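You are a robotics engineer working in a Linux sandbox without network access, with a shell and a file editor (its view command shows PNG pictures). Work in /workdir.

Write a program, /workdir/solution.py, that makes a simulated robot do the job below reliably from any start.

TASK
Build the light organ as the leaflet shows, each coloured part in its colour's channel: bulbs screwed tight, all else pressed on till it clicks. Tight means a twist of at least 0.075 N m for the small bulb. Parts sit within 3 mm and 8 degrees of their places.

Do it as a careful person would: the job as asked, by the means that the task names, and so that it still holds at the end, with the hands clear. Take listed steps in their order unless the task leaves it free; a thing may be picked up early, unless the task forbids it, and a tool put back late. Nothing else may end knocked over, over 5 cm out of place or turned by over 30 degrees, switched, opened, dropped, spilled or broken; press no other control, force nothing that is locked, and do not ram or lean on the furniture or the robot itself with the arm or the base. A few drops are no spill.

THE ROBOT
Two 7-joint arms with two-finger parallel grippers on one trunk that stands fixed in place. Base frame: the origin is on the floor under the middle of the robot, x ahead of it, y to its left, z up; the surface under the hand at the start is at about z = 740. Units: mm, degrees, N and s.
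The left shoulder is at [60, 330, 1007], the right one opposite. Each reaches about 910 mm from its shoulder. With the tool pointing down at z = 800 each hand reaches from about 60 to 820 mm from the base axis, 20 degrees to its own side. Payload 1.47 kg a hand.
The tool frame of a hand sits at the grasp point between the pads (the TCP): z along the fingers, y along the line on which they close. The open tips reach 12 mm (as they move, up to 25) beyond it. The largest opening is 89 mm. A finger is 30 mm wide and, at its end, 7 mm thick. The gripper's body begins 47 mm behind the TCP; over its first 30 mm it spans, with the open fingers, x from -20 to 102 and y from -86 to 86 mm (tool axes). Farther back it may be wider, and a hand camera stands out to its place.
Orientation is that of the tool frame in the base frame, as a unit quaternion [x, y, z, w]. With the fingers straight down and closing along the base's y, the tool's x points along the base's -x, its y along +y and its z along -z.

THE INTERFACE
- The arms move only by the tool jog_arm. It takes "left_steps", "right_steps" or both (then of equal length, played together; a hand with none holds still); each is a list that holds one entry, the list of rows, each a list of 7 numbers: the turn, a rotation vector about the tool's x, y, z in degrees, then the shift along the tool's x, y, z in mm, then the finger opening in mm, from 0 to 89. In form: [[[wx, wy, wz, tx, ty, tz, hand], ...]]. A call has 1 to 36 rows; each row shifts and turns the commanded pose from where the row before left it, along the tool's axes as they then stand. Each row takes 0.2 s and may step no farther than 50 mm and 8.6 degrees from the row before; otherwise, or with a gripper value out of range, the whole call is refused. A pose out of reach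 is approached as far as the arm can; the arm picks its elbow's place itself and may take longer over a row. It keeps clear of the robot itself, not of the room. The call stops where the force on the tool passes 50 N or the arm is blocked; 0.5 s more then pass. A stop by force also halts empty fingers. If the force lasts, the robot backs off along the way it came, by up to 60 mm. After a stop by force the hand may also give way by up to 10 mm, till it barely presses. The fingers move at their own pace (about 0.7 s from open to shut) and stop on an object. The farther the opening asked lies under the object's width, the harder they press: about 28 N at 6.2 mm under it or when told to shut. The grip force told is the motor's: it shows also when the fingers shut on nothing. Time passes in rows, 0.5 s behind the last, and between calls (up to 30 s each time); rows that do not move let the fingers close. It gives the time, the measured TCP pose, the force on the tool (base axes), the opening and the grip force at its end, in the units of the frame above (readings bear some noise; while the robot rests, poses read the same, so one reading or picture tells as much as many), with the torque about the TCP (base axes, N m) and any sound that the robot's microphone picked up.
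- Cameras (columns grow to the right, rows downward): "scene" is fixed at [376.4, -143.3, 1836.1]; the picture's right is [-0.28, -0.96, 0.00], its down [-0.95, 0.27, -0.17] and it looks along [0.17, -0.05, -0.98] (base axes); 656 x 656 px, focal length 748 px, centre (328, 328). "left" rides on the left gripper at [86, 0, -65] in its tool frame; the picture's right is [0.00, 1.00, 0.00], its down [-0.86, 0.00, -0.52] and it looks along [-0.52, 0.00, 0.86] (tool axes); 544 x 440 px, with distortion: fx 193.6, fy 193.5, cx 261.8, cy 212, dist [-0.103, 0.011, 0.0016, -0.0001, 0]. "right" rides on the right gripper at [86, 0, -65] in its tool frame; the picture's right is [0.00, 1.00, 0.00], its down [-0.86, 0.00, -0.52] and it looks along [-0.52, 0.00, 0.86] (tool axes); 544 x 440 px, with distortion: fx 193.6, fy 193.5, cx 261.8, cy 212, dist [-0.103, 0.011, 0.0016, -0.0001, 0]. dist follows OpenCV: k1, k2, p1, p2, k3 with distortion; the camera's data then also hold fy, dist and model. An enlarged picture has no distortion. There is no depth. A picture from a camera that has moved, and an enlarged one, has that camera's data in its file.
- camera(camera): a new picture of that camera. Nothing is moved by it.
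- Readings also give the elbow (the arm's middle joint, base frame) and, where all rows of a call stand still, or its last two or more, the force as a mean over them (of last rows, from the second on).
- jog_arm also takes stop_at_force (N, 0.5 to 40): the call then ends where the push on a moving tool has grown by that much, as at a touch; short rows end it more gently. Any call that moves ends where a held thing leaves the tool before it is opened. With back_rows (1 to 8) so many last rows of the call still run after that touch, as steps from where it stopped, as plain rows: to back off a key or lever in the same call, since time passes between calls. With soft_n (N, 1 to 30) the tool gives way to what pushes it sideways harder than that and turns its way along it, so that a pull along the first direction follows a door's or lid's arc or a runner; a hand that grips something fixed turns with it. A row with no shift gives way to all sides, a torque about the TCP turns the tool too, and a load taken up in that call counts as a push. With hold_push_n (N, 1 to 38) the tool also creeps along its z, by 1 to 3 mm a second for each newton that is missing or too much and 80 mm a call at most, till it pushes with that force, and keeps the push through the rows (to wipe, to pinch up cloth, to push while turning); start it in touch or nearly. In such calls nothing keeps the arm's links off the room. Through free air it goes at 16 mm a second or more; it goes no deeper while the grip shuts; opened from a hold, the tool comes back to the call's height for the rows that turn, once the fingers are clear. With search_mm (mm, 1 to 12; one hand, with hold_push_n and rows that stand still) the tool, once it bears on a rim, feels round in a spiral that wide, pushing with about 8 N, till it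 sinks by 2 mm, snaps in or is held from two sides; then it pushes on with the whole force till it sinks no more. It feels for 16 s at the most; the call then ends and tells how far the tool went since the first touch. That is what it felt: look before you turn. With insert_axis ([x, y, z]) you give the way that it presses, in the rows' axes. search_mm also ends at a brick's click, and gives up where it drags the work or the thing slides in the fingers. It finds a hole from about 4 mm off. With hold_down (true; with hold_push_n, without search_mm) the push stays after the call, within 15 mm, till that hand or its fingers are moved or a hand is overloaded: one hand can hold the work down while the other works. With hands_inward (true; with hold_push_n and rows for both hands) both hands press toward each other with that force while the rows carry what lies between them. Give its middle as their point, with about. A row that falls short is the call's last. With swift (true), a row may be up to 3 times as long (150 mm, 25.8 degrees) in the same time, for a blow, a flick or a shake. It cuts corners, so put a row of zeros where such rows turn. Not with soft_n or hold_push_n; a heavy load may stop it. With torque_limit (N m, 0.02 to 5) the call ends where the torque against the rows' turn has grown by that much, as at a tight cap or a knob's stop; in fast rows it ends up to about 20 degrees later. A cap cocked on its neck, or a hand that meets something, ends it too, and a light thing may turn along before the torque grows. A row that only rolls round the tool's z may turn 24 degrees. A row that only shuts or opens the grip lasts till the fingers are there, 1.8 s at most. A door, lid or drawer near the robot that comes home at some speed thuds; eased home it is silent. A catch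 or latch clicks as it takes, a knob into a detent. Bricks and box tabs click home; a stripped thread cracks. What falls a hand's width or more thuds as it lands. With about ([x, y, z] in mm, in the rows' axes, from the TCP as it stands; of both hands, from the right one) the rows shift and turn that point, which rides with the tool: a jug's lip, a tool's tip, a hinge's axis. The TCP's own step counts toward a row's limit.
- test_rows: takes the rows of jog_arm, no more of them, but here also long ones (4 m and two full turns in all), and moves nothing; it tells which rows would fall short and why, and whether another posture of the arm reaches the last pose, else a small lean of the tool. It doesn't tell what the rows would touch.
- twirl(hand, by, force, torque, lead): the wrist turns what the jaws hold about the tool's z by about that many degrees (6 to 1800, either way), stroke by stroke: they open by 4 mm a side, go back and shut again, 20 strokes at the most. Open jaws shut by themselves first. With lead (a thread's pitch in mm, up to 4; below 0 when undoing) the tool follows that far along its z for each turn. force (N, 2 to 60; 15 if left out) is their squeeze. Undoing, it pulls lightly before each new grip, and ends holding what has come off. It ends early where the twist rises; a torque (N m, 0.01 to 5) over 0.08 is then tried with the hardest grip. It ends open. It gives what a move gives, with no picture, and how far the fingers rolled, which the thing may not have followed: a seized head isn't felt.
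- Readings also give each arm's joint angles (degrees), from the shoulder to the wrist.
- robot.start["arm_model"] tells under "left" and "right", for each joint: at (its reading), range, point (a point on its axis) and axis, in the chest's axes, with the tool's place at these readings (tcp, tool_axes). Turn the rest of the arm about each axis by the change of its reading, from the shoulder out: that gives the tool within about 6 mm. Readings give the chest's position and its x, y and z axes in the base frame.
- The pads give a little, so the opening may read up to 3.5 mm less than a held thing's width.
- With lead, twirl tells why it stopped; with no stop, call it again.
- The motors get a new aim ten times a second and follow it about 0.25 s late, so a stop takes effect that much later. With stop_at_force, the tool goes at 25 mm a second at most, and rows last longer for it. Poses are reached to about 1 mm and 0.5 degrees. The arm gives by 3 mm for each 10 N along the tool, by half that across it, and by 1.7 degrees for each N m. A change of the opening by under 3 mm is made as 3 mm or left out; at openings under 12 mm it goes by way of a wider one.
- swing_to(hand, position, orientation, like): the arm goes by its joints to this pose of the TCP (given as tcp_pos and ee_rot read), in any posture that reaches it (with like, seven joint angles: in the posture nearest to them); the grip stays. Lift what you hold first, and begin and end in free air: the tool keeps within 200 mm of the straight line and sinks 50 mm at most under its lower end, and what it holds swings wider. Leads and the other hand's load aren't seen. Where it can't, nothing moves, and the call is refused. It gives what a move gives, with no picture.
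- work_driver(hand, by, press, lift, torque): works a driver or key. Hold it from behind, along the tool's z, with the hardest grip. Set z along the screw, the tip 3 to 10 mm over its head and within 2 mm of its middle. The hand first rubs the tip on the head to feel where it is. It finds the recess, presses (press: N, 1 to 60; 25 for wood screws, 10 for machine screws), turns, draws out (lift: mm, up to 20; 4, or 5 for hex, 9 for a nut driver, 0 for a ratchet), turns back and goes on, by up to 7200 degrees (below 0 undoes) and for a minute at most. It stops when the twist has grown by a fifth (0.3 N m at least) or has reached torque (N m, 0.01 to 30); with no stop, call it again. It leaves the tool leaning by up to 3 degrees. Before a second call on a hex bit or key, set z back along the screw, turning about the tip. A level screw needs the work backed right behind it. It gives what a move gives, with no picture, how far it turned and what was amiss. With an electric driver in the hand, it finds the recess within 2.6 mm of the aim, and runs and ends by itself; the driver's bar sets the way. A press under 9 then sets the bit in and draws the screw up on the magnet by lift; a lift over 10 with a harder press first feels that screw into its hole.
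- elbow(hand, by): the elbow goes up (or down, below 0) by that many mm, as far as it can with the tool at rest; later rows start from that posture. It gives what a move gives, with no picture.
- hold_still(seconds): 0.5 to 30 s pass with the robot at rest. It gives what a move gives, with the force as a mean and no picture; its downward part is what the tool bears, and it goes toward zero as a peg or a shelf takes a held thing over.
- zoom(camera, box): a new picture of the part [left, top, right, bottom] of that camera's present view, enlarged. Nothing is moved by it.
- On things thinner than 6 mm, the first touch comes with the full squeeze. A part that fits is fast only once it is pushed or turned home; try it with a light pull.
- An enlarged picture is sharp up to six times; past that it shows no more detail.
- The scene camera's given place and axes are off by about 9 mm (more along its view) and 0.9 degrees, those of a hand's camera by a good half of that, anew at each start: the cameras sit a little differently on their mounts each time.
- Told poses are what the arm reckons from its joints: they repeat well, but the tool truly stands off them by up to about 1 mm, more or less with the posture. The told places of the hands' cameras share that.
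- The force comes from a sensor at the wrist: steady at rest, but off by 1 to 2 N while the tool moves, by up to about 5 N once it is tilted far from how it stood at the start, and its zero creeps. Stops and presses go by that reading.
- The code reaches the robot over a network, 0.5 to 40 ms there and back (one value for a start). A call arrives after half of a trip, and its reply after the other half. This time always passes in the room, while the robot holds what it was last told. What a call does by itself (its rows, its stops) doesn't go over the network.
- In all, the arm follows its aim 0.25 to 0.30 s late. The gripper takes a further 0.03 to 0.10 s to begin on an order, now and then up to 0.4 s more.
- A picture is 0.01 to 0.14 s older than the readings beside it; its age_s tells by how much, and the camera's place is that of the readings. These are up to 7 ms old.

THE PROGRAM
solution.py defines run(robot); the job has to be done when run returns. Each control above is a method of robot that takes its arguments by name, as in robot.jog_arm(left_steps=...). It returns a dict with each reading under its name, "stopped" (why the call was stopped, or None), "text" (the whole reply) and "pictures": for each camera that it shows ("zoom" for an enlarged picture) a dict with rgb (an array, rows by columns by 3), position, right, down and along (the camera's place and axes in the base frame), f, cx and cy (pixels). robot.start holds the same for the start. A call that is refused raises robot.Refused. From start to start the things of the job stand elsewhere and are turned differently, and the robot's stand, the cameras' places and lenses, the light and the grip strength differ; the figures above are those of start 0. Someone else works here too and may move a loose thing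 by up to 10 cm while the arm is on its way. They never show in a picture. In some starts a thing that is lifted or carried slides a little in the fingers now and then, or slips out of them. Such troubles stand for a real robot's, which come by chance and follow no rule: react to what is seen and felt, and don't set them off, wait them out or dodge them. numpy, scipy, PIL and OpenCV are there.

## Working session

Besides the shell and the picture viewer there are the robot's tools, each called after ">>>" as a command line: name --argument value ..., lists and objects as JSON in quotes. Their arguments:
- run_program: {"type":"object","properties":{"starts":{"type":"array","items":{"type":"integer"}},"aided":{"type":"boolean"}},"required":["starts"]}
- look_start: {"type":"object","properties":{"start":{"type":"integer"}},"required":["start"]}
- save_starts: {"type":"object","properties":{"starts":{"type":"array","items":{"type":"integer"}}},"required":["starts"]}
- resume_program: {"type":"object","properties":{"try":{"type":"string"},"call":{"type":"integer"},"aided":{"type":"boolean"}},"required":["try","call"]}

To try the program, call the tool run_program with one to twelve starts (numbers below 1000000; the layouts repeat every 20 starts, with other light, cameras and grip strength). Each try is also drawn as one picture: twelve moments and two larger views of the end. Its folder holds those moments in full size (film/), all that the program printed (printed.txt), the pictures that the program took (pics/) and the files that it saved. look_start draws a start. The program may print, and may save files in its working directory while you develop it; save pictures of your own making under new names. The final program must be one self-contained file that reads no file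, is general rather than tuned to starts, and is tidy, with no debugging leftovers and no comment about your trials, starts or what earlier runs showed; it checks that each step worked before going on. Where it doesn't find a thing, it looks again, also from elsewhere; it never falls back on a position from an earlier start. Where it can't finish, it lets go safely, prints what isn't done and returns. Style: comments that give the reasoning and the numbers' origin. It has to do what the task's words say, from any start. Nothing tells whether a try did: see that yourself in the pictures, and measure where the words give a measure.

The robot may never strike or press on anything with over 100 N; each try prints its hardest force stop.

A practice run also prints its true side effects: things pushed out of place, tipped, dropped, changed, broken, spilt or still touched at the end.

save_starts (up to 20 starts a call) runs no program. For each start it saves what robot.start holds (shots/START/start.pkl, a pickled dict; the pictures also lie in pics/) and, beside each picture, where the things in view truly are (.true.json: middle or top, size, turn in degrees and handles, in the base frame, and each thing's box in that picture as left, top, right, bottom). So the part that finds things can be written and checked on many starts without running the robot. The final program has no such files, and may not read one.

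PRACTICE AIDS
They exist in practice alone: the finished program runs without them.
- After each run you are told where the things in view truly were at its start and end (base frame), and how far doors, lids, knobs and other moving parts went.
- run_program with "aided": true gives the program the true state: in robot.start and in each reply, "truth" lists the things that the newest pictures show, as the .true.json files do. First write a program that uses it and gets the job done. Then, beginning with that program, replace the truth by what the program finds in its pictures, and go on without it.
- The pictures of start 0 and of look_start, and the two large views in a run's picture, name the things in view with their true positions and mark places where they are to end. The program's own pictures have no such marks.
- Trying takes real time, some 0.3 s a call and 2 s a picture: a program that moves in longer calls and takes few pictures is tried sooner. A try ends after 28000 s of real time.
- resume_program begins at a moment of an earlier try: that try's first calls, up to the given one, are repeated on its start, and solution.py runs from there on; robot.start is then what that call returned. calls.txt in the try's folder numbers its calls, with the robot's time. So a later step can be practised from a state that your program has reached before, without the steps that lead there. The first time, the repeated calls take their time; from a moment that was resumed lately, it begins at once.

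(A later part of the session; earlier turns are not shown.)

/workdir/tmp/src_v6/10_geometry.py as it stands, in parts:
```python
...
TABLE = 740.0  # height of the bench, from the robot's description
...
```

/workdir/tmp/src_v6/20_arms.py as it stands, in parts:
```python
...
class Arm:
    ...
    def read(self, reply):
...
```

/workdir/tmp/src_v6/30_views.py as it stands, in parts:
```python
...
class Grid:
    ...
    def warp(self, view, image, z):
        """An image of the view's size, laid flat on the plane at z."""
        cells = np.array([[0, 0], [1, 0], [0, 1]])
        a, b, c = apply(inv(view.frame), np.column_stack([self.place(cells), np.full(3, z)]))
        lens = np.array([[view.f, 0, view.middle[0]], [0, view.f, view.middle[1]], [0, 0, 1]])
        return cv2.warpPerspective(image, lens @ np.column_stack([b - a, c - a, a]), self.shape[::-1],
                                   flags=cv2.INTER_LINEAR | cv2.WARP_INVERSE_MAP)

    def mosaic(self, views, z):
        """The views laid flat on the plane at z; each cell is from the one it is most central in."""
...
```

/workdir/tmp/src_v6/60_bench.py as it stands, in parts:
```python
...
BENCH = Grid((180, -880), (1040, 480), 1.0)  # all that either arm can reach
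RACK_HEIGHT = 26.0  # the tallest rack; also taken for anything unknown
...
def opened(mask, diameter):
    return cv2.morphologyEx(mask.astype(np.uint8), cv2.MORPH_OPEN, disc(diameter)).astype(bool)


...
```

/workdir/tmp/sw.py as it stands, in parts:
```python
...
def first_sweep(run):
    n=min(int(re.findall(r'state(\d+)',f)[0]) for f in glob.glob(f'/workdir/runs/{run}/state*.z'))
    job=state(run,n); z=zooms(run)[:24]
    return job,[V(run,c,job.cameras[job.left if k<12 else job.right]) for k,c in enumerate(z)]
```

```bash
cd /workdir && cat src/30_views.py src/50_parts.py
```

```text
# --------------------------------------------------------------------------
# Pictures
# --------------------------------------------------------------------------

BENCH_RGB = np.array([78.0, 105.0, 126.0])  # the bench's blue, the white balance of every picture


def camera_frame(picture):
    axes = np.column_stack([picture["right"], picture["down"], picture["along"]])
    return pose(picture["position"], rot(rotvec(axes)))


def bench_colour(rgb):
    """Median colour of the pixels of the bench's hue, or None if there are few."""
    hsv = cv2.cvtColor(rgb[::3, ::3].copy(), cv2.COLOR_RGB2HSV_FULL).astype(float)
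    bench = (abs(hsv[..., 0] * 360 / 256 - 204) < 12) & (abs(hsv[..., 1] - 100) < 45) & (hsv[..., 2] > 45)
    return np.median(rgb[::3, ::3][bench], axis=0) if bench.mean() > 0.15 else None


class View:
    """An enlarged picture (these have no distortion) and the place of its camera."""

    def __init__(self, picture, camera):
        self.camera, self.told = camera, camera_frame(picture)
        self.tool = self.told @ inv(camera.mount)  # told with more digits than the tool's own pose
        self.f, self.middle = picture["f"], np.array([picture["cx"], picture["cy"]]) - 0.5
        self.size = np.array(picture["rgb"].shape[1::-1])
        bench = bench_colour(picture["rgb"])
        gain = camera.gain if bench is None else BENCH_RGB / bench
        self.rgb = picture["rgb"].astype(np.float32) * gain.astype(np.float32)
        self.smooth = cv2.GaussianBlur(self.rgb, (0, 0), 0.8)  # with less grain

    def blank(self, mask):
        """Paints these pixels in the bench's colour."""
        self.rgb[mask] = self.smooth[mask] = BENCH_RGB

    @property
    def frame(self):
        return self.told @ self.camera.error

    def project(self, points, frame=None):
        frame = self.frame if frame is None else frame
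        v = (points - frame[:3, 3]) @ frame[:3, :3]
        return self.middle + self.f * v[..., :2] / np.maximum(v[..., 2:], 1.0)

    def on_plane(self, pixels, z):
        """Where the pixels' rays meet the level plane at that height."""
        frame, flat = self.frame, (np.asarray(pixels, float) - self.middle) / self.f
        rays = np.concatenate([flat, np.ones_like(flat[..., :1])], -1) @ frame[:3, :3].T
        return frame[:3, 3] + rays * (z - frame[2, 3]) / rays[..., 2:]

    def mm_per_pixel(self, points):
        return np.linalg.norm(points - self.frame[:3, 3], axis=-1) / self.f

    def cover(self, points, margin):
        """The pixels that a convex thing covers, grown by so many mm."""
        image = np.zeros(self.rgb.shape[:2], np.uint8)
        hull = cv2.convexHull(np.round(self.project(points)).astype(np.int32))
        cv2.fillConvexPoly(image, hull, 1)
        cv2.polylines(image, [hull], True, 1, int(2 * margin / self.mm_per_pixel(points[0])) + 1)
        return image.astype(bool)

    def shows(self, pixels, margin=1):
        return ((pixels >= margin) & (pixels <= self.size - 1 - margin)).all(-1)


def sample(image, pixels):
    pixels = pixels.astype(np.float32)
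    return cv2.remap(image, pixels[..., 0], pixels[..., 1], cv2.INTER_LINEAR, borderMode=cv2.BORDER_REPLICATE)


def inside(pixels, others, margin):
    """Which pixels lie in the convex hull of the others, grown by the margin."""
    hull = cv2.convexHull(others.astype(np.float32))[:, 0]
    edges = np.roll(hull, -1, 0) - hull
    normals = edges[:, ::-1] * [1, -1] / np.linalg.norm(edges, axis=1, keepdims=True)
    return (pixels @ normals.T - (hull * normals).sum(1)).max(1) < margin


class Camera:
    """The camera on an arm, with the error of its told place."""

    def __init__(self, robot, arm):
        self.robot, self.name, self.arm = robot, arm.name, arm
        picture = robot.start["pictures"][arm.name]
        self.f, self.middle = picture["f"], np.array([picture["cx"], picture["cy"]])
        self.dist = np.array(picture["dist"], float)
        self.size = np.array(picture["rgb"].shape[1::-1])
        self.mount = inv(arm.pose) @ camera_frame(picture)
        self.error = np.eye(4)
        bench = bench_colour(picture["rgb"])
        self.gain = np.ones(3) if bench is None else BENCH_RGB / bench

    def pixels(self, points):
        """Where the points fall in the plain, distorted picture."""
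        v = apply(inv(self.arm.pose @ self.mount @ self.error), points)
        flat = np.clip(v[:, :2] / np.maximum(v[:, 2:], 1.0), -1.6, 1.6)
        r2 = (flat ** 2).sum(1, keepdims=True)
        return self.middle + self.f * flat * (1 + r2 * (self.dist[0] + r2 * self.dist[1]))

    def look(self, centre, radius):
        """An enlarged picture of the ball of that radius round the centre."""
        spokes = np.vstack([np.eye(3), -np.eye(3), box_corners([2 / np.sqrt(3)] * 3)])
        pixels = self.pixels(np.asarray(centre) + radius * spokes)
        half = np.maximum((pixels.max(0) - pixels.min(0)).max() / 2, self.size[0] / 12)  # sharp up to six times
        half = np.minimum(half, self.size / 2)
        middle = np.clip((pixels.max(0) + pixels.min(0)) / 2, half, self.size - half)
        return self.zoom([*(middle - half), *(middle + half)])

    def look_ahead(self):
        """An enlarged picture of what lies beyond the fingers, which begin 7 degrees
        below the camera's axis. Its middle is 14 degrees off the fingers' line."""
        return self.zoom([*(self.middle - self.f * np.array([0.55, 0.75])),
                          *(self.middle + self.f * np.array([0.55, 0.09]))])

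    def zoom(self, box):
        reply = self.robot.zoom(camera=self.name, box=[float(b) for b in box])
        return View(reply["pictures"]["zoom"], self)


class Grid:
    """A level raster over the bench: rows run along x and columns along y."""

    def __init__(self, low, high, step):
        self.low, self.step = np.array(low, float), step
        self.shape = tuple(np.ceil((np.array(high) - self.low) / step).astype(int))

    def cells(self, points):
        """(column, row) of points, as OpenCV takes them."""
        return ((np.asarray(points)[..., :2] - self.low) / self.step)[..., ::-1]

    def place(self, cell):
        return self.low + np.asarray(cell, float)[..., ::-1] * self.step

    def cover(self, points, margin=0):
        """The cells under the convex hull of the points, grown by the margin."""
        image = np.zeros(self.shape, np.uint8)
        hull = cv2.convexHull(np.round(self.cells(points)).astype(np.int32))
        cv2.fillConvexPoly(image, hull, 1)
        if margin:
            cv2.polylines(image, [hull], True, 1, int(2 * margin / self.step))
        return image.astype(bool)

    def lookup(self, image, points):
        column, row = np.moveaxis(np.round(self.cells(points)).astype(int), -1, 0)
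        return image[np.clip(row, 0, self.shape[0] - 1), np.clip(column, 0, self.shape[1] - 1)]

    def warp(self, view, image, z):
        """An image of the view's size, laid flat on the plane at z."""
        cells = np.array([[0, 0], [1, 0], [0, 1]])
        a, b, c = apply(inv(view.frame), np.column_stack([self.place(cells), np.full(3, z)]))
        lens = np.array([[view.f, 0, view.middle[0]], [0, view.f, view.middle[1]], [0, 0, 1]])
        return cv2.warpPerspective(image, lens @ np.column_stack([b - a, c - a, a]), self.shape[::-1],
                                   flags=cv2.INTER_LINEAR | cv2.WARP_INVERSE_MAP)

    def mosaic(self, views, z):
        """The views laid flat on the plane at z; each cell is from the one it is most central in."""
        rgb = np.zeros(self.shape + (3,), np.float32) + BENCH_RGB.astype(np.float32)
        best = np.zeros(self.shape, np.float32)
        for view in views:
            u, v = (np.minimum(np.arange(n), np.arange(n)[::-1]).astype(np.float32) for n in view.size)
            inside = self.warp(view, np.minimum.outer(v, u) - 1, z)  # pixels from the picture's border
            blur = max(0.3, 0.4 * self.step / view.mm_per_pixel(view.on_plane(view.size / 2, z)))
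            flat = self.warp(view, cv2.GaussianBlur(view.rgb, (0, 0), blur), z)
            np.copyto(rgb, flat, where=(inside > best)[..., None])
            np.maximum(best, inside, out=best)
        return rgb


# --------------------------------------------------------------------------
# The loose parts. Each has its frame in its middle, turned as the board's
# frame is once it is fitted. Their measures are taken from enlarged pictures.
# --------------------------------------------------------------------------

class Kind:
    """A kind of part: convex pieces with their tones (None for the channel's colour),
    the ways it can rest (a turn and the height of its middle), the least and most
    area that its first piece covers in a picture of the bench, and the share of
    its outline that a picture from close by shows; metal and gloss blur the rest."""

    def __init__(self, name, pieces, rests, area, usual, symmetry=360):
        self.name, self.pieces, self.rests = name, pieces, rests
        self.area, self.usual, self.symmetry = area, usual, symmetry
        self.points = np.vstack([points for points, _ in pieces])
        self.size = np.ptp(self.points, axis=0)
        self.radius = np.linalg.norm(self.points, axis=1).max()

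    def mask(self, rgb, colour):
        """The pixels of the first piece's tone."""
        name = self.pieces[0][1] or colour
        return tone(rgb, "white" if name == "grey" else name) > 0.4


UPRIGHT, LYING, ON_END, ON_HEAD = np.eye(3), rot(90 * EX), rot(90 * EY), rot(180 * EX)
FUSE = Kind("fuse", [(revolved([(a, 5.1), (b, 5.1)]) @ ON_END, name)
                     for a, b, name in ((-10, 10, "white"), (10, 19, "grey"), (-19, -10, "grey"))],
            [(UPRIGHT, 5.1), (ON_END, 19)], (70, 520), 0.6, 180)
RELAY = Kind("relay", [(box_corners((19, 15.5, 20)), "green")],
             [(LYING, 7.75), (UPRIGHT, 10), (ON_END, 9.5)], (150, 1000), 0.93, 180)
CAP = Kind("fader cap", [(box_corners((14, 20, 15)), None)],
           [(UPRIGHT, 7.5), (ON_END, 7), (LYING, 10)], (90, 800), 0.85, 180)
BULB = Kind("bulb", [(revolved([(27, 3), (26.3, 6), (22.5, 11.3), (16, 13), (6, 13), (1, 12.5), (-8, 6.8)]), "grey"),
                     (revolved([(-8, 6.5), (-24, 6.5), (-26, 3)]), "grey")],
            [(LYING, 13), (UPRIGHT, 26.5), (ON_HEAD, 27)], (350, 1600), 0.72)
CARD = Kind("filter card", [(box_corners((44, 12, 10), (0, 0, 16)), None),
                            (box_corners((44, 1.6, 32), (0, 0, -5)), "green")],
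            [(rot(84 * EX), 4.9), (ON_HEAD, 21), (ON_END, 22)], (80, 1400), 0.77)
DOME = Kind("dome", [(revolved([(-33.5, 25), (19.2, 25), (26.5, 23.3), (32.2, 17), (33.5, 8)], 32), None)],
            [(LYING, 25), (UPRIGHT, 33.5), (ON_HEAD, 33.5)], (1000, 6000), 0.6)


class Part:
    """A part with its pose, and the share of its outline that the pictures bore out."""

    def __init__(self, kind, colour, place, score=0.0):
        self.kind, self.colour, self.pose, self.score = kind, colour, place, score
        self.support = 0.0  # the points of its outline that were borne out, less half of the others
        self.top_known = kind not in (RELAY, CAP)  # the outline of a box does not tell its top
        self.lodged = False  # whether it lies on or against something

    def __str__(self):
        return f"{self.colour} {self.kind.name}" if self.colour else self.kind.name

    @property
    def centre(self):
        return self.pose[:3, 3]

    @property
    def points(self):
        return apply(self.pose, self.kind.points)

    @property
    def likeness(self):
        """Its score against what is usual for its kind."""
        return self.score / self.kind.usual

    @property
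    def standing(self):
        """Whether it stands on its head or on an edge, and has to be tipped over."""
        if self.kind is FUSE:
            return abs(self.pose[2, 0]) > 0.7
        if self.kind is CARD:
            return abs(self.pose[2, 1]) < 0.5
        return self.top_known and self.pose[2, 2] < -0.7

    def at(self, place, score=0.0):
        part = Part(self.kind, self.colour, place, score)
        part.top_known = self.top_known
        return part


KIT = [(FUSE, None), (RELAY, None), (BULB, None)] + [(kind, c) for kind in (CAP, CARD, DOME) for c in COLOURS]


def ramp(x, low, high):
    return np.clip((x - low) / (high - low), 0, 1)


def tone(rgb, name):
    """How surely (0 to 1) each pixel is of that tone. The limits lie between the
    parts' colours, in glare or shade, and those of the bench, its tape and the racks."""
    r, g, b = np.moveaxis(rgb / (rgb.mean(-1, keepdims=True) + 10), -1, 0)
    if name == "red":
        return ramp(r - 1.5 * g + 0.5 * b, 0.15, 0.45)
    if name == "yellow":
        return ramp(np.minimum(r, g) - b, 0.25, 0.6)
    if name == "blue":
        return ramp(b - 1.5 * g + 0.5 * r, 0.12, 0.28) * ramp(b - r, 0.0, 0.2)
    if name == "green":
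        return ramp(g - np.maximum(r, b), 0.0, 0.12)
    grey = ramp(r - b, -0.3, -0.12) * ramp(r - b, 0.18, 0.13) * ramp(abs(g - (r + b) / 2), 0.14, 0.07)
    return grey if name == "grey" else grey * ramp(rgb.mean(-1), 70, 120)


def outline(view, points, spacing):
    """Points along the outline of a convex piece: places, pixels and outward normals."""
    pixels = view.project(points)
    ring = cv2.convexHull(pixels.astype(np.float32), returnPoints=False)[:, 0]
    ring = np.r_[ring, ring[0]]
    edges = np.diff(pixels[ring], axis=0)
    ends = np.r_[0, np.cumsum(np.linalg.norm(edges, axis=1))]
    count = max(12, int(ends[-1] * view.mm_per_pixel(points[0]) / spacing))
    at = np.interp((np.arange(count) + 0.5) * ends[-1] / count, ends, np.arange(len(ring)))
    k, share = at.astype(int), (at % 1)[:, None]
    places = points[ring[k]] * (1 - share) + points[ring[k + 1]] * share
    normals = edges[k, ::-1] * [1, -1] / np.linalg.norm(edges[k], axis=1, keepdims=True)
    return places, view.project(places), normals


def edge_offsets(view, part, reach, hidden=None):
    """Looks across the part's outline for the edges of its tones. For each point
    in sight: its place, the direction across the outline, how far out the edge
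    is, and how clear it is."""
    found, frame = [], view.frame
    scale = view.mm_per_pixel(part.centre)
    step = max(reach / 8, 0.7 * scale)
    across = np.arange(-12, 13) * step
    pieces = [(apply(part.pose, points), name or part.colour) for points, name in part.kind.pieces]
    for k, (points, name) in enumerate(pieces):
        places, pixels, normals = outline(view, points, np.clip(reach / 2, 1.0, part.kind.radius / 8))
        keep = view.shows(pixels, 3)
        for j, (other, other_name) in enumerate(pieces):
            if j < k or (j > k and other_name == name):
                keep &= ~inside(pixels, view.project(other), 1.0 / scale)
        if hidden is not None:
            keep &= ~hidden(view, places)
        if not keep.any():
            continue
        places, pixels, normals = places[keep], pixels[keep], normals[keep]
        profile = tone(sample(view.smooth, pixels[:, None] + across[:, None] / scale * normals[:, None]), name)
        fall = cv2.filter2D(profile, -1, np.array([[0.2, 0.35, 0.45, 0, -0.45, -0.35, -0.2]]))
        j = 3 + (fall * np.exp(-0.3 * (across / reach) ** 2) * (abs(across) <= reach + step))[:, 3:-3].argmax(1)
        near = [fall[np.arange(len(j)), j + i] for i in (-1, 0, 1)]
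        offset = across[j] + step * np.clip(peak_offset(*near), -1, 1)
        depth = -((pixels - view.middle) * normals).sum(1, keepdims=True) / view.f
        found.append(np.column_stack([places, np.hstack([normals, depth]) @ frame[:3, :3].T, offset, near[1]]))
    return np.vstack(found) if found else np.zeros((0, 8))


RESTING = (50, 50, 0.02, 0.02, 0.02, 50)  # a part on the bench may only slide and turn about z
FREE = (10, 10, 4, 8, 8, 50)  # one that lies on something may tilt as well
NUDGED = (0.5, 0.5, 0.02, 0.02, 0.02, 1)  # what the arm's reckoning differs by between views


def fit_part(views, part, reaches, spread=RESTING, axes=UPRIGHT, hidden=None):
    """The part moved till its outline lies on the edges in the views. spread says
    how far it may be off along and about the axes. Blur makes a part look a
    little larger, so the outline may grow as well."""
    x, start = np.zeros(7), part.pose
    prior = np.diag(1 / np.r_[spread, 0.25] ** 2)
    for reach in reaches:
        edges = np.vstack([edge_offsets(view, part, reach, hidden) for view in views])
        if len(edges) < 10:
            return part.at(part.pose)
        lever = np.radians(np.cross(edges[:, :3] - part.centre, edges[:, 3:6]))
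        jac = np.column_stack([edges[:, 3:6] @ axes, lever @ axes, np.ones(len(edges))])
        offsets, step = edges[:, 6] - x[6], np.zeros(7)
        for scale in (reach, reach / 2, reach / 4, reach / 6):
            weight = ramp(edges[:, 7], 0.15, 0.6) / (1 + ((offsets - jac @ step) / scale) ** 2) / 0.5 ** 2
            step = np.linalg.solve(jac.T * weight @ jac + prior, jac.T * weight @ offsets - prior @ x)
        x += step
        agree = np.exp(-((offsets - jac @ step) / 0.8) ** 2) * ramp(edges[:, 7], 0.15, 0.5)
        part = part.at(pose(start[:3, 3] + axes @ x[:3], rot(axes @ x[3:6]) @ start[:3, :3]), agree.mean())
        part.support = (1.5 * agree - 0.5).sum()
    return part


def fits_by_rest(views, kind, colour, place, spread=RESTING):
    """For each way of resting, the best fit over all turns. place gives the
    middle of the part's first piece from the height that this has then."""
    piece = kind.pieces[0][0]
    for rest, height in kind.rests:
        rough = []
        for yaw in range(0, kind.symmetry, 30):
            turn = rot(yaw * EZ) @ rest
            offset = turn @ (piece.min(0) + piece.max(0)) / 2
            guess = Part(kind, colour, pose(place(TABLE + height + offset[2]) - offset, turn))
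            rough.append(fit_part(views, guess, (kind.radius / 3, kind.radius / 5), spread))
        rough.sort(key=lambda part: part.score)
        yield max((fit_part(views, part, (4, 3, 2, 1.5), spread) for part in rough[-4:]), key=lambda part: part.support)


def best_fit(views, kind, colour, place, spread=RESTING):
    """The best of those fits. In one slanting view, a part that lies can pass for one that stands."""
    return max(fits_by_rest(views, kind, colour, place, spread),
               key=lambda part: part.support - 0.3 * abs(part.support) * (part.standing and len(views) == 1))


def face_marks(view, part):
    """For each face of a box that the view shows well: its normal, and how much its
    thin light lines stand out. Only the top has white print; a shadow's edge on a
    blank face is broad and does not count."""
    marks, steps = [], np.linspace(-0.38, 0.38, 40)
    for k in range(3):
        normal, u, v = (np.roll(part.pose[:3, :3] * part.kind.size, -k, axis=1)).T
        for side in (-1, 1):
            middle = part.centre + side * normal / 2
            pixels = view.project(middle + steps[:, None, None] * u + steps[:, None] * v)
            if angle_between(side * normal, view.frame[:3, 3] - middle) < 74 and view.shows(pixels).all():
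                rgb = sample(view.smooth, pixels)
                lines = cv2.morphologyEx(np.pad(rgb.min(-1), 12, "edge"), cv2.MORPH_TOPHAT, np.ones((13, 13)))
                marks.append((unit(side * normal), np.percentile(lines[12:-12, 12:-12], 95) / (rgb.mean() + 15)))
    return marks


def with_top(view, part, top):
    """The box relabelled so that its top faces that way."""
    fits = []
    for axis in part.pose[:3, :3].T:
        if abs(axis @ top) < 0.5:
            turn = np.column_stack([axis, np.cross(top, axis), top])
            height = abs(turn[2]) @ part.kind.size / 2
            place = view.on_plane(view.project(part.centre), TABLE + height)
            fits.append(fit_part([view], part.at(pose(place, turn)), (4, 3, 2, 1.5)))
    best = max(fits, key=lambda fit: fit.score)
    best.top_known = True
    return best
```

```bash
cd /workdir && cat tmp/ed.py tmp/sw.py tmp/t34.py tmp/nn.py exp/h.py exp/full.py; cat build.py; ls runs | tail -40; nproc
```

```text
def sub(f,a,b,n=1):
    f='/workdir/src/'+f; s=open(f).read(); assert s.count(a)>=1,(f,a); open(f,'w').write(s.replace(a,b,n))
def between(f,a,b,new):
    f='/workdir/src/'+f; s=open(f).read(); i=s.index(a); j=s.index(b,i) if b else len(s); open(f,'w').write(s[:i]+new+s[j:])
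exec(open('/workdir/tmp/st.py').read())
def load(run):
    n=max(int(re.findall(r'state(\d+)',f)[0]) for f in glob.glob(f'/workdir/runs/{run}/state*.z'))
    job=state(run,n); cams={c.name:c for c in job.cameras.values()}
    z=[int(l.split()[0]) for l in open(f'/workdir/runs/{run}/calls.txt') if l.split() and l.split()[-1]=='zoom']
    zs=[c for s in job.calls for c,_ in s]
    # refused calls are counted by the robot's list or not; match by order
    allz=z[:len(job.calls[0])]+z[-len(job.calls[1]):]
    vs=[V(run,c,cams[nm]) for c,(_,nm) in zip(allz,job.calls[0]+job.calls[1])]
    return job,vs[:len(job.calls[0])],vs[len(job.calls[0]):]
def truth(run):
    s=1000+int(run.split('start')[1])%20
    d=json.load(open(glob.glob(f'/workdir/shots/{s}/pics/*scene*.true.json')[0])); return d['things'] if isinstance(d,dict) else d
def zooms(run): return [int(l.split()[0]) for l in open(f'/workdir/runs/{run}/calls.txt') if l.split() and l.split()[-1]=='zoom']
def VV(run,job,call):
    d=json.load(open(picfile(run,call).replace('.png','.json'))); p=np.array(d['position'])
    return d,p
def first_sweep(run):
    n=min(int(re.findall(r'state(\d+)',f)[0]) for f in glob.glob(f'/workdir/runs/{run}/state*.z'))
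    job=state(run,n); z=zooms(run)[:24]
    return job,[V(run,c,job.cameras[job.left if k<12 else job.right]) for k,c in enumerate(z)]
exec(open('/workdir/tmp/sw.py').read())
out=[]; ims=[]
for run in sys.argv[1:]:
    job,a,b=load(run); T=truth(run); job.sweep=lambda: (print('   SECOND SWEEP'),b)[1]
    print(run,end=' '); t0=time.time(); job.take_stock(a); P=job.loose
    s=''
    for t in T:
        if 'base' in t['name']: continue
        c=np.array(t['centre']); m=[p for p in P if p.kind.name.split()[-1] in t['name'] and (p.colour or '') in t['name'] and np.linalg.norm(p.centre[:2]-c[:2])<12]
        if not m: s+=f" MISS {t['name']} {c[:2]}"; continue
        p=m[0]; out.append((p.kind.name,p.colour,p.score,np.linalg.norm(p.centre-c)))
        if np.linalg.norm(p.centre-c)>4.5: s+=f" [{p} {p.centre-c} {p.likeness:.2f}]"
    print(f'      {time.time()-t0:.0f}s',s)
    rgb=BENCH.mosaic(a,TABLE+10)
    for m,col in (((job.fixed>0),(255,0,255)),(job.fixed>RACK_HEIGHT,(255,0,0)),(job.foreign,(0,255,0))):
        cv2.drawContours(rgb,cv2.findContours(m.astype(np.uint8),cv2.RETR_LIST,cv2.CHAIN_APPROX_NONE)[0],-1,col,2)
    ims.append(cv2.resize(np.clip(rgb[::-1,::-1][100:,130:1250],0,255).astype(np.uint8),None,fx=.55,fy=.55,interpolation=cv2.INTER_AREA))
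for k in sorted(set((o[0],o[1] or '') for o in out)):
    v=np.array([o[2:] for o in out if (o[0],o[1] or '')==k]); print(k,np.percentile(v[:,0],[0,10,50,90]),'err',np.percentile(v[:,1],[50,100]))
ims+=[ims[0]*0]*(-len(ims)%3)
cv2.imwrite('/workdir/tmp/a.png',np.vstack([np.hstack(ims[i:i+3]) for i in range(0,min(9,len(ims)),3)])[...,::-1])
# usage: nn.py RUN call call ... -> montage of notes
import sys,cv2,numpy as np,glob
a=sys.argv[1:]; ims=[]; run=None
for x in a:
    if 'start' in x: run=x; continue
    if '-' in x:
        lo,hi=map(int,x.split('-')); fs=[f for f in sorted(glob.glob(f'/workdir/runs/{run}/n*.jpg')) if lo<=int(f[-8:-4])<=hi]
    else: fs=[f'/workdir/runs/{run}/n{int(x):04d}.jpg']
    ims+=[cv2.imread(f) for f in fs]
w=220; per=6; ims=[cv2.resize(i,(w,w),interpolation=cv2.INTER_AREA) for i in ims]
if len(ims)>per: ims+=[np.zeros((w,w,3),np.uint8)]*(-len(ims)%per)
cv2.imwrite('/workdir/tmp/a.png',np.vstack([np.hstack(ims[i:i+per]) for i in range(0,len(ims),per)]))
import pickle,time,sys,traceback,re,zlib,io,os
class Rec:
    def __init__(s,robot): s.r=robot; s.start=robot.start; s.Refused=robot.Refused; s.n=0; s.truth=None; s.t=0; s.seen={}
    def __getattr__(s,n):
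        def f(**k):
            r=getattr(s.r,n)(**k); s.n+=1; s.t=r.get('time',s.t)
            if 'truth' in r:
                s.truth=r['truth']
                for t in (s.truth['things'] if isinstance(s.truth,dict) else s.truth): s.seen[(t['name'],tuple(t['centre']))]=t
            st=r.get('stopped')
            if st and not any(x in st for x in ('as much as was asked','it sank and','twist at the wrist')): print(f"  [{s.n} {n} t={s.t}]",st[:200])
            if r.get('heard') and 'snap' not in str(r['heard']): print(f"  [{s.n} heard]",r['heard'])
            return r
        return f
NOTES=[]; REC=[None]
def fmt(x):
    if isinstance(x,(float,np.floating)): return f'{x:.2f}'.rstrip('0').rstrip('.')
    if isinstance(x,np.ndarray): return '['+' '.join(f'{v:.1f}' for v in x.ravel())+']'
    return str(x)
def log(*a): print(*map(fmt,a),f'@{REC[0].n}')
def dev_draw(v,part,n=300,r=None):
    p=v.project(part.centre); k=(r or part.kind.radius*1.2+12)/v.mm_per_pixel(part.centre)
    u=np.linspace(-k,k,n); P=np.stack(np.meshgrid(u,u),-1)+p
    im=cv2.remap(v.rgb,P[...,0].astype(np.float32),P[...,1].astype(np.float32),cv2.INTER_CUBIC)*1.2
    for pts,_ in part.kind.pieces:
        pl,px,nn=outline(v,apply(part.pose,pts),part.kind.radius/8)
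        for q in (px-p+k)/(2*k)*(n-1): cv2.circle(im,(int(round(q[0])),int(round(q[1]))),1,(255,0,255),-1)
    return im
def note(self,tag,views,part,r=None):
    for v in views:
        im=dev_draw(v,part,r=r); cv2.putText(im,f"{REC[0].n} {tag} {v.camera.name[0]} {part.score:.2f}",(2,14),0,0.5,(255,255,255))
        cv2.imwrite(f'n{REC[0].n:04d}.jpg',np.clip(im,0,255).astype(np.uint8)[...,::-1])
        NOTES.append(dict(tag=tag,n=REC[0].n,score=part.score,cam=v.camera.name,rgb=cv2.imencode('.jpg',np.clip(v.rgb,0,255).astype(np.uint8),[cv2.IMWRITE_JPEG_QUALITY,97,cv2.IMWRITE_JPEG_SAMPLING_FACTOR,0x111111])[1],frame=v.frame,f=v.f,middle=v.middle,tool=v.tool,kind=part.kind.name,colour=part.colour,pose=part.pose,
            tools={a.name:(a.pose,a.gap) for a in self.arms},board=self.board,truth=REC[0].truth))
def where(self,tag,ch):
    R=self.right; p=inv(self.seat(R.load.kind,ch))@R.pose@R.load.pose
    log('  ',tag,p[:2,3],self.load_height(),R.force-R.free_force)
class Pk(pickle.Pickler):
    def persistent_id(s,o):
        if isinstance(o,Kind): return ('K',o.name)
        if isinstance(o,Rec): return ('R',)
        if isinstance(o,type) and globals().get(o.__name__) is o and o.__name__!='Rotation': return ('C',o.__name__)
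class Up(pickle.Unpickler):
    def find_class(s,m,n):
        return getattr(REC[0],'Refused',RuntimeError) if n.endswith('Refused') else super().find_class(m,n)
    def persistent_load(s,p):
        return {k.name:k for k in SEATS}[p[1]] if p[0]=='K' else REC[0] if p[0]=='R' else globals()[p[1]]
def checkpoint(self,tag):
    log(tag,f't={REC[0].t}'); b=io.BytesIO(); Pk(b).dump(self); open(f'state{REC[0].n}.z','wb').write(zlib.compress(b.getvalue(),1))
def harness(robot,body,state=None):
    out=sys.stdout; sys.stdout=open('log.txt','w',1); np.set_printoptions(suppress=True,precision=2,linewidth=200)
    REC[0]=Rec(robot)
    try:
        if state:
            job=Up(io.BytesIO(zlib.decompress(open(state,'rb').read()))).load(); REC[0].n=int(re.findall(r'state(\d+)',state)[0])
        else: job=Job(REC[0])
        body(job)
    except Exception: traceback.print_exc(file=sys.stdout)
    log('END',f't={REC[0].t}')
    pickle.dump(NOTES,open('notes.pkl','wb')); sys.stdout=out
plain_run=run
def run(robot):
    def body(job):
        for step in (job.build,job.finish):
            try: step()
            except job.troubles as why: print('Stopped',why); traceback.print_exc(file=sys.stdout)
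        print('MISSING',[(k.name,c) for k,c in job.missing(SEATS)])
    harness(robot,body)
import sys,glob
src=''.join(open(f).read() for f in sorted(glob.glob('/workdir/src/*.py')))
open('/workdir/tmp/core.py','w').write(src)
if sys.argv[1:]==['final']:
    src=''.join(l for l in src.splitlines(True) if not l.rstrip().endswith('#D'))
else:
    for x in sys.argv[1:]: src+='\n\n'+open(x).read()
open('/workdir/solution.py','w').write(src.rstrip()+'\n')
compile(src,'solution.py','exec')
018_start24
018_start25
018_start26
018_start27
018_start28
018_start29
018_start30
018_start31
019_start32
019_start33
019_start34
019_start35
019_start36
019_start37
019_start38
019_start39
019_start45
019_start46
019_start47
019_start51
025_start0
025_start1
025_start2
025_start3
025_start4
025_start5
025_start6
025_start7
025_start8
025_start9
026_start1010
026_start1011
026_start1012
026_start1013
026_start1014
026_start1015
026_start1017
026_start1018
026_start1019
026_start1056
2
```

```bash
cd /workdir && ls runs/026_start1014* | head -30; grep -n -E "fuse|candidates|The |Stopped" runs/026_start1014*/log.txt | head -80
```

```text
calls.txt
film
film.png
log.txt
n0076.jpg
n0079.jpg
n0138.jpg
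n0152.jpg
n0163.jpg
n0185.jpg
n0189.jpg
n0199.jpg
n0222.jpg
n0225.jpg
n0228.jpg
n0293.jpg
n0295.jpg
n0298.jpg
n0364.jpg
n0426.jpg
n0428.jpg
n0431.jpg
n0496.jpg
n0548.jpg
n0551.jpg
n0614.jpg
n0616.jpg
n0619.jpg
notes.pkl
pics
13:  stock 18 [('fuse', [783.0, -571.0], 0.65, False)] @74
15:fuse 0 t=94.4 @74
16:  candidates 725,-136:0.94 404,-273:0.92 513,-37:0.89 @74
18:The fuse of the red channel: it is not where it was
23:fuse 0 t=194.0 @136
24:  candidates 404,-273:1.00 726,-136:0.75 513,-37:0.92 519,206:0.59 645,148:0.25 645,93:0.19 595,148:0.16 739,48:0.47 @136
33:fuse 1 t=298.4 @185
34:  candidates 726,-136:0.75 513,-37:0.92 519,206:0.59 645,148:0.25 645,93:0.19 595,148:0.16 739,48:0.47 @187
42:fuse 2 t=351.8 @222
43:  candidates 726,-136:0.75 519,206:0.59 645,148:0.25 645,93:0.19 595,148:0.16 739,48:0.47 @222
45:The fuse of the blue channel: it is not where it was
49:fuse 2 t=423.7 @287
50:  candidates 726,-136:0.47 618,421:0.17 645,148:0.21 595,148:0.17 645,92:0.20 @293
52:The fuse of the blue channel: it is not where it was
56:fuse 2 t=538.8 @358
57:  candidates 726,-136:0.22 783,-608:0.59 595,148:0.31 644,149:0.30 595,92:0.19 @364
58:The fuse of the blue channel: it is out of reach
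63:fuse 2 t=632.3 @420
64:  candidates 726,-136:0.32 504,213:0.55 538,207:0.54 645,148:0.26 738,52:0.53 645,93:0.23 @426
66:The fuse of the blue channel: it is not where it was
70:fuse 2 t=742.4 @490
73:  candidates 726,-136:0.21 595,148:0.33 744,511:0.36 645,149:0.27 595,92:0.15 644,92:0.09 721,71:0.41 723,107:0.47 715,95:0.29 716,63:0.31 595,100:-0.06 733,105:0.29 729,66:0.26 733,44:0.24 725,40:0.27 621,483:-0.02 617,424:-0.01 505,473:-0.03 744,465:0.34 560,420:-0.07 741,453:0.27 562,475:-0.12 @546
75:The fuse of the blue channel: it is not where it was
80:fuse 2 t=923.3 @608
81:  candidates 726,-136:0.31 94,-997:0.46 645,148:0.26 519,206:0.54 645,93:0.20 738,52:0.51 @614
83:The fuse of the blue channel: it is not where it was
87:Stopped not every fuse could be fitted
94:<run_path>.Setback: not every fuse could be fitted
95:MISSING [('fuse', 2), ('relay', 0), ('relay', 1), ('relay', 2), ('fader cap', 0), ('fader cap', 1), ('fader cap', 2), ('bulb', 0), ('bulb', 1), ('bulb', 2), ('filter card', 0), ('filter card', 1), ('filter card', 2), ('dome', 0), ('dome', 1), ('dome', 2)]
```

```bash
cd /workdir && cat tmp/st.py; sed -n 1,60p runs/026_start1014/log.txt; python3 tmp/nn.py 026_start1014 76-79 222-228 293-298
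```

```text
import sys; sys.path.insert(0,'/workdir/tmp')
exec(open('/workdir/tmp/core.py').read()); exec(open('/workdir/exp/h.py').read())
np.set_printoptions(suppress=True,precision=2,linewidth=200)
class Dummy: n=0;t=0
REC[0]=Dummy()
def state(run,n): return Up(io.BytesIO(zlib.decompress(open(f'/workdir/runs/{run}/state{n}.z','rb').read()))).load()
def showmap(job,c,r=120,fn='/workdir/tmp/b.png'):
    h=job.heights(); col,row=BENCH.cells(np.array(c)).astype(int)
    im=np.clip(h*4,0,255).astype(np.uint8)[max(0,row-r):row+r,max(0,col-r):col+r][::-1,::-1]
    cv2.imwrite(fn,cv2.resize(im,None,fx=2,fy=2,interpolation=cv2.INTER_NEAREST))
import json,glob
def picfile(run,call):
    z=[int(l.split()[0]) for l in open(f'/workdir/runs/{run}/calls.txt') if l.split() and l.split()[-1]=='zoom']
    fs=sorted(glob.glob(f'/workdir/runs/{run}/pics/*_zoom.png'),key=lambda f:int(f.split('/')[-1].split('_')[0]))
    return fs[z.index(call)]
def V(run,call,cam):
    f=picfile(run,call); d=json.load(open(f.replace('.png','.json'))); d['rgb']=cv2.imread(f)[...,::-1].copy()
    return View(d,cam)
def row(ims,fn='/workdir/tmp/a.png',w=600):
    ims=[cv2.resize(np.clip(im,0,255).astype(np.uint8),(w,int(w*im.shape[0]/im.shape[1])),interpolation=cv2.INTER_AREA) for im in ims]; h=max(i.shape[0] for i in ims)
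    cv2.imwrite(fn,np.hstack([np.pad(i,((0,h-i.shape[0]),(0,0),(0,0))) for i in ims])[...,::-1])
  sweep 24 @52
  cal right -150 0.85 @54
  cal right -75 0.99 @56
  cal right 0 0.96 @58
  cal right 75 1 @60
  cal right 150 0.98 @62
  cal left -150 1 @65
  cal left -60 1 @67
  cal left 0 0.99 @69
  cal left 60 0.85 @71
  cal left 150 1 @73
  spread 0.81 0.91 0.78 1.05 0.86 1.12 1.06 1.31 0.96 1.04 @74
  stock 18 [('fuse', [783.0, -571.0], 0.65, False)] @74
  board [577.3 -339.7 762.1] -90.05 @74
fuse 0 t=94.4 @74
  candidates 725,-136:0.94 404,-273:0.92 513,-37:0.89 @74
  aside 0.39 0.26 [-0.0 -0.0 1.0] False False @79
The fuse of the red channel: it is not where it was
  SETBACK  @79
  NO SWING left [182.3 -180.0 1036.1] @88
  sweep 23 @136
  survey 1 [0.8 0.2 -0.3] @136
fuse 0 t=194.0 @136
  candidates 404,-273:1.00 726,-136:0.75 513,-37:0.92 519,206:0.59 645,148:0.25 645,93:0.19 595,148:0.16 739,48:0.47 @136
  fetch left 0 skew 0 play 5 clash 0 @138
  board 0.99 [0.4 -1.9 -0.1] -0.07 @159
  board 0.93 [-0.0 0.1 -0.2] 0.01 @162
  load r by r 0.46 [0.9 -0.0 0.9] [-0.6 -0.0 0.6] @163
   over [0.3 -0.4] 22.26 [0.0 0.0 0.0] @165
   light [0.4 0.5] 16.06 [-0.1 -0.8 6.2] @168
   held False [0.4 0.6] 16.06 [-0.7 -0.3 0.2] @171
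   press 4.44 -> 0.44 at 8.7 True @180
fuse 1 t=298.4 @185
  candidates 726,-136:0.75 513,-37:0.92 519,206:0.59 645,148:0.25 645,93:0.19 595,148:0.16 739,48:0.47 @187
  board 0.88 [-0.1 -0.0 -0.1] -0.02 @195
  board 0.85 [0.0 -0.1 0.1] 0.01 @198
  load r by r 0.61 [0.9 -0.2 1.0] [-0.1 0.0 0.0] @199
   over [0.5 1.0] 22.54 [0.0 0.0 0.0] @201
   light [0.7 0.4] 14.74 [-1.1 -0.3 6.9] @205
   held False [0.7 0.4] 14.74 [-2.0 0.8 1.2] @208
   press 4.14 -> -0.36 at 9.3 True @217
fuse 2 t=351.8 @222
  candidates 726,-136:0.75 519,206:0.59 645,148:0.25 645,93:0.19 595,148:0.16 739,48:0.47 @222
  aside 0.31 0.37 [0.0 0.0 1.0] None None @228
The fuse of the blue channel: it is not where it was
  SETBACK  @228
  sweep 24 @287
  survey 1 [1.1 0.3 0.4] @287
fuse 2 t=423.7 @287
  candidates 726,-136:0.47 618,421:0.17 645,148:0.21 595,148:0.17 645,92:0.20 @293
  aside 0.3 0.37 [-0.0 -0.0 1.0] None None @298
The fuse of the blue channel: it is not where it was
  SETBACK  @298
  sweep 24 @358
  survey 1 [-0.0 -0.1 0.3] @358
fuse 2 t=538.8 @358
  candidates 726,-136:0.22 783,-608:0.59 595,148:0.31 644,149:0.30 595,92:0.19 @364
The fuse of the blue channel: it is out of reach
  SETBACK  @364
  NO SWING left [182.3 -180.0 1036.1] @372
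```

View /workdir/tmp/a.png

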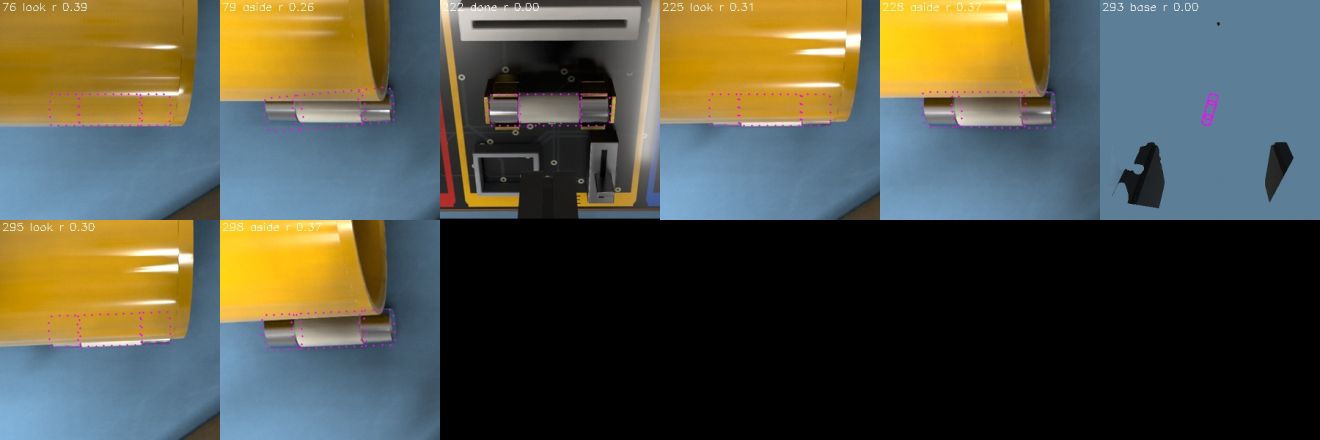

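```bash
cd /workdir && cat > tmp/t40.py <<'E'
exec(open('/workdir/tmp/sw.py').read())
ims=[]
for run in sys.argv[1:]:
    job,a=first_sweep(run)
    rgb=BENCH.mosaic(a,TABLE+2)
    for m,col in (((job.fixed>0),(255,0,255)),(job.fixed>RACK_HEIGHT,(255,0,0)),(job.foreign,(0,255,0))):
        cv2.drawContours(rgb,cv2.findContours(m.astype(np.uint8),cv2.RETR_LIST,cv2.CHAIN_APPROX_NONE)[0],-1,col,1)
    ims.append(np.clip(rgb[::-1,::-1][60:,:1300],0,255).astype(np.uint8))
cv2.imwrite('/workdir/tmp/a.png',np.vstack(ims)[...,::-1])
E
python3 tmp/t40.py 026_start1014 026_start1015
```

```text
(no output)
```

View /workdir/tmp/a.png

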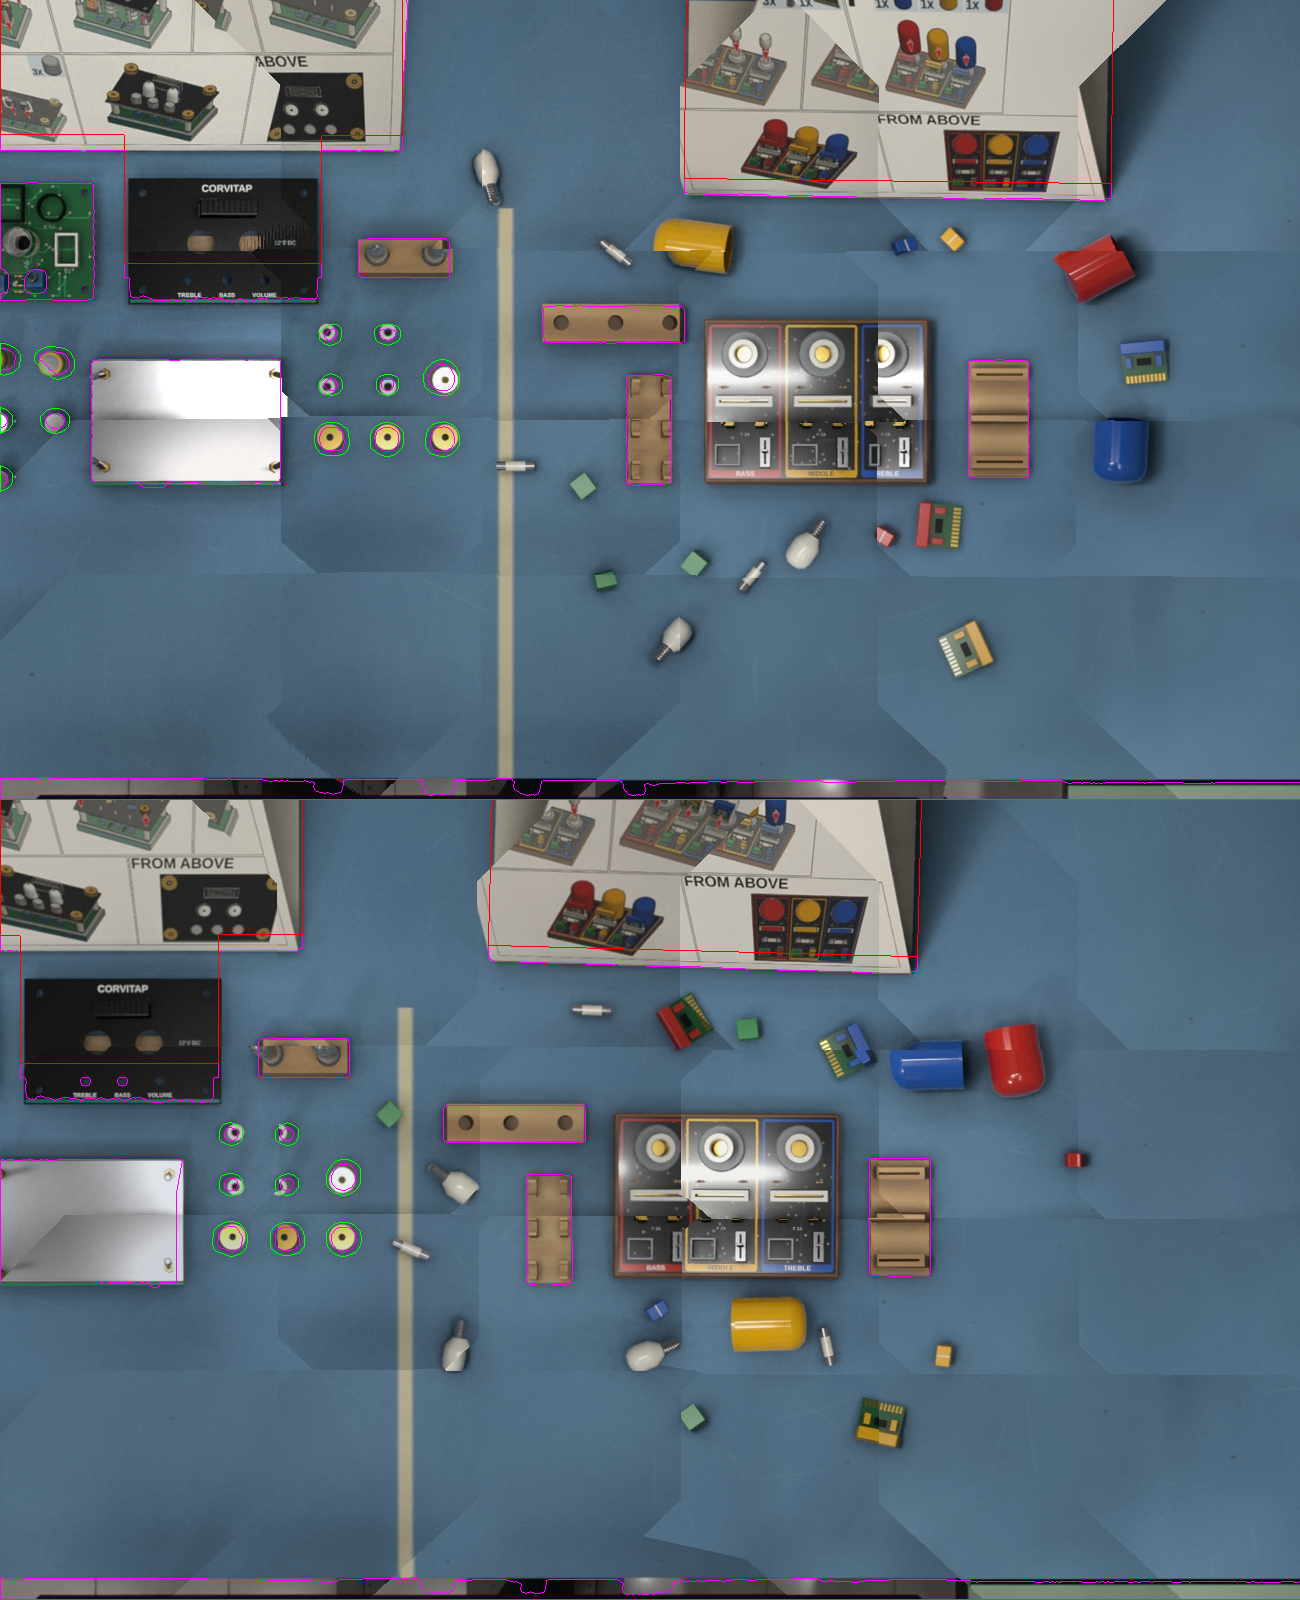

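```bash
cd /workdir && cat > tmp/t41.py <<'E'
exec(open('/workdir/tmp/sw.py').read())
ims=[]
for run in sys.argv[1:]:
    job,a=first_sweep(run)
    shown,wood=np.zeros((2,*BENCH.shape),np.float32)
    for view in a:
        rgb=view.smooth; warmth = (rgb[..., 0] - rgb[..., 2]) / (rgb.mean(-1) + 10)
        shown+=BENCH.warp(view,np.ones(rgb.shape[:2],np.float32),TABLE+15)
        wood+=BENCH.warp(view,(warmth>0.3).astype(np.float32),TABLE+15)
    s=wood/np.maximum(shown,.01); st=job.fixed>0
    im=np.dstack([s*255,s*255,st*120]).astype(np.uint8).copy()
    tall=opened(st&(s<0.6),13)
    cv2.drawContours(im,cv2.findContours(tall.astype(np.uint8),cv2.RETR_LIST,cv2.CHAIN_APPROX_NONE)[0],-1,(255,0,0),2)
    ims.append(cv2.resize(im[::-1,::-1][160:660,200:1200],None,fx=.6,fy=.6,interpolation=cv2.INTER_AREA))
cv2.imwrite('/workdir/tmp/a.png',np.vstack([np.hstack(ims[i:i+2]) for i in range(0,len(ims),2)])[...,::-1])
E
python3 tmp/t41.py 026_start1014 026_start1015 026_start1010 026_start1011 026_start1012 026_start1013 026_start1017 026_start1018
```

```text
(no output)
```

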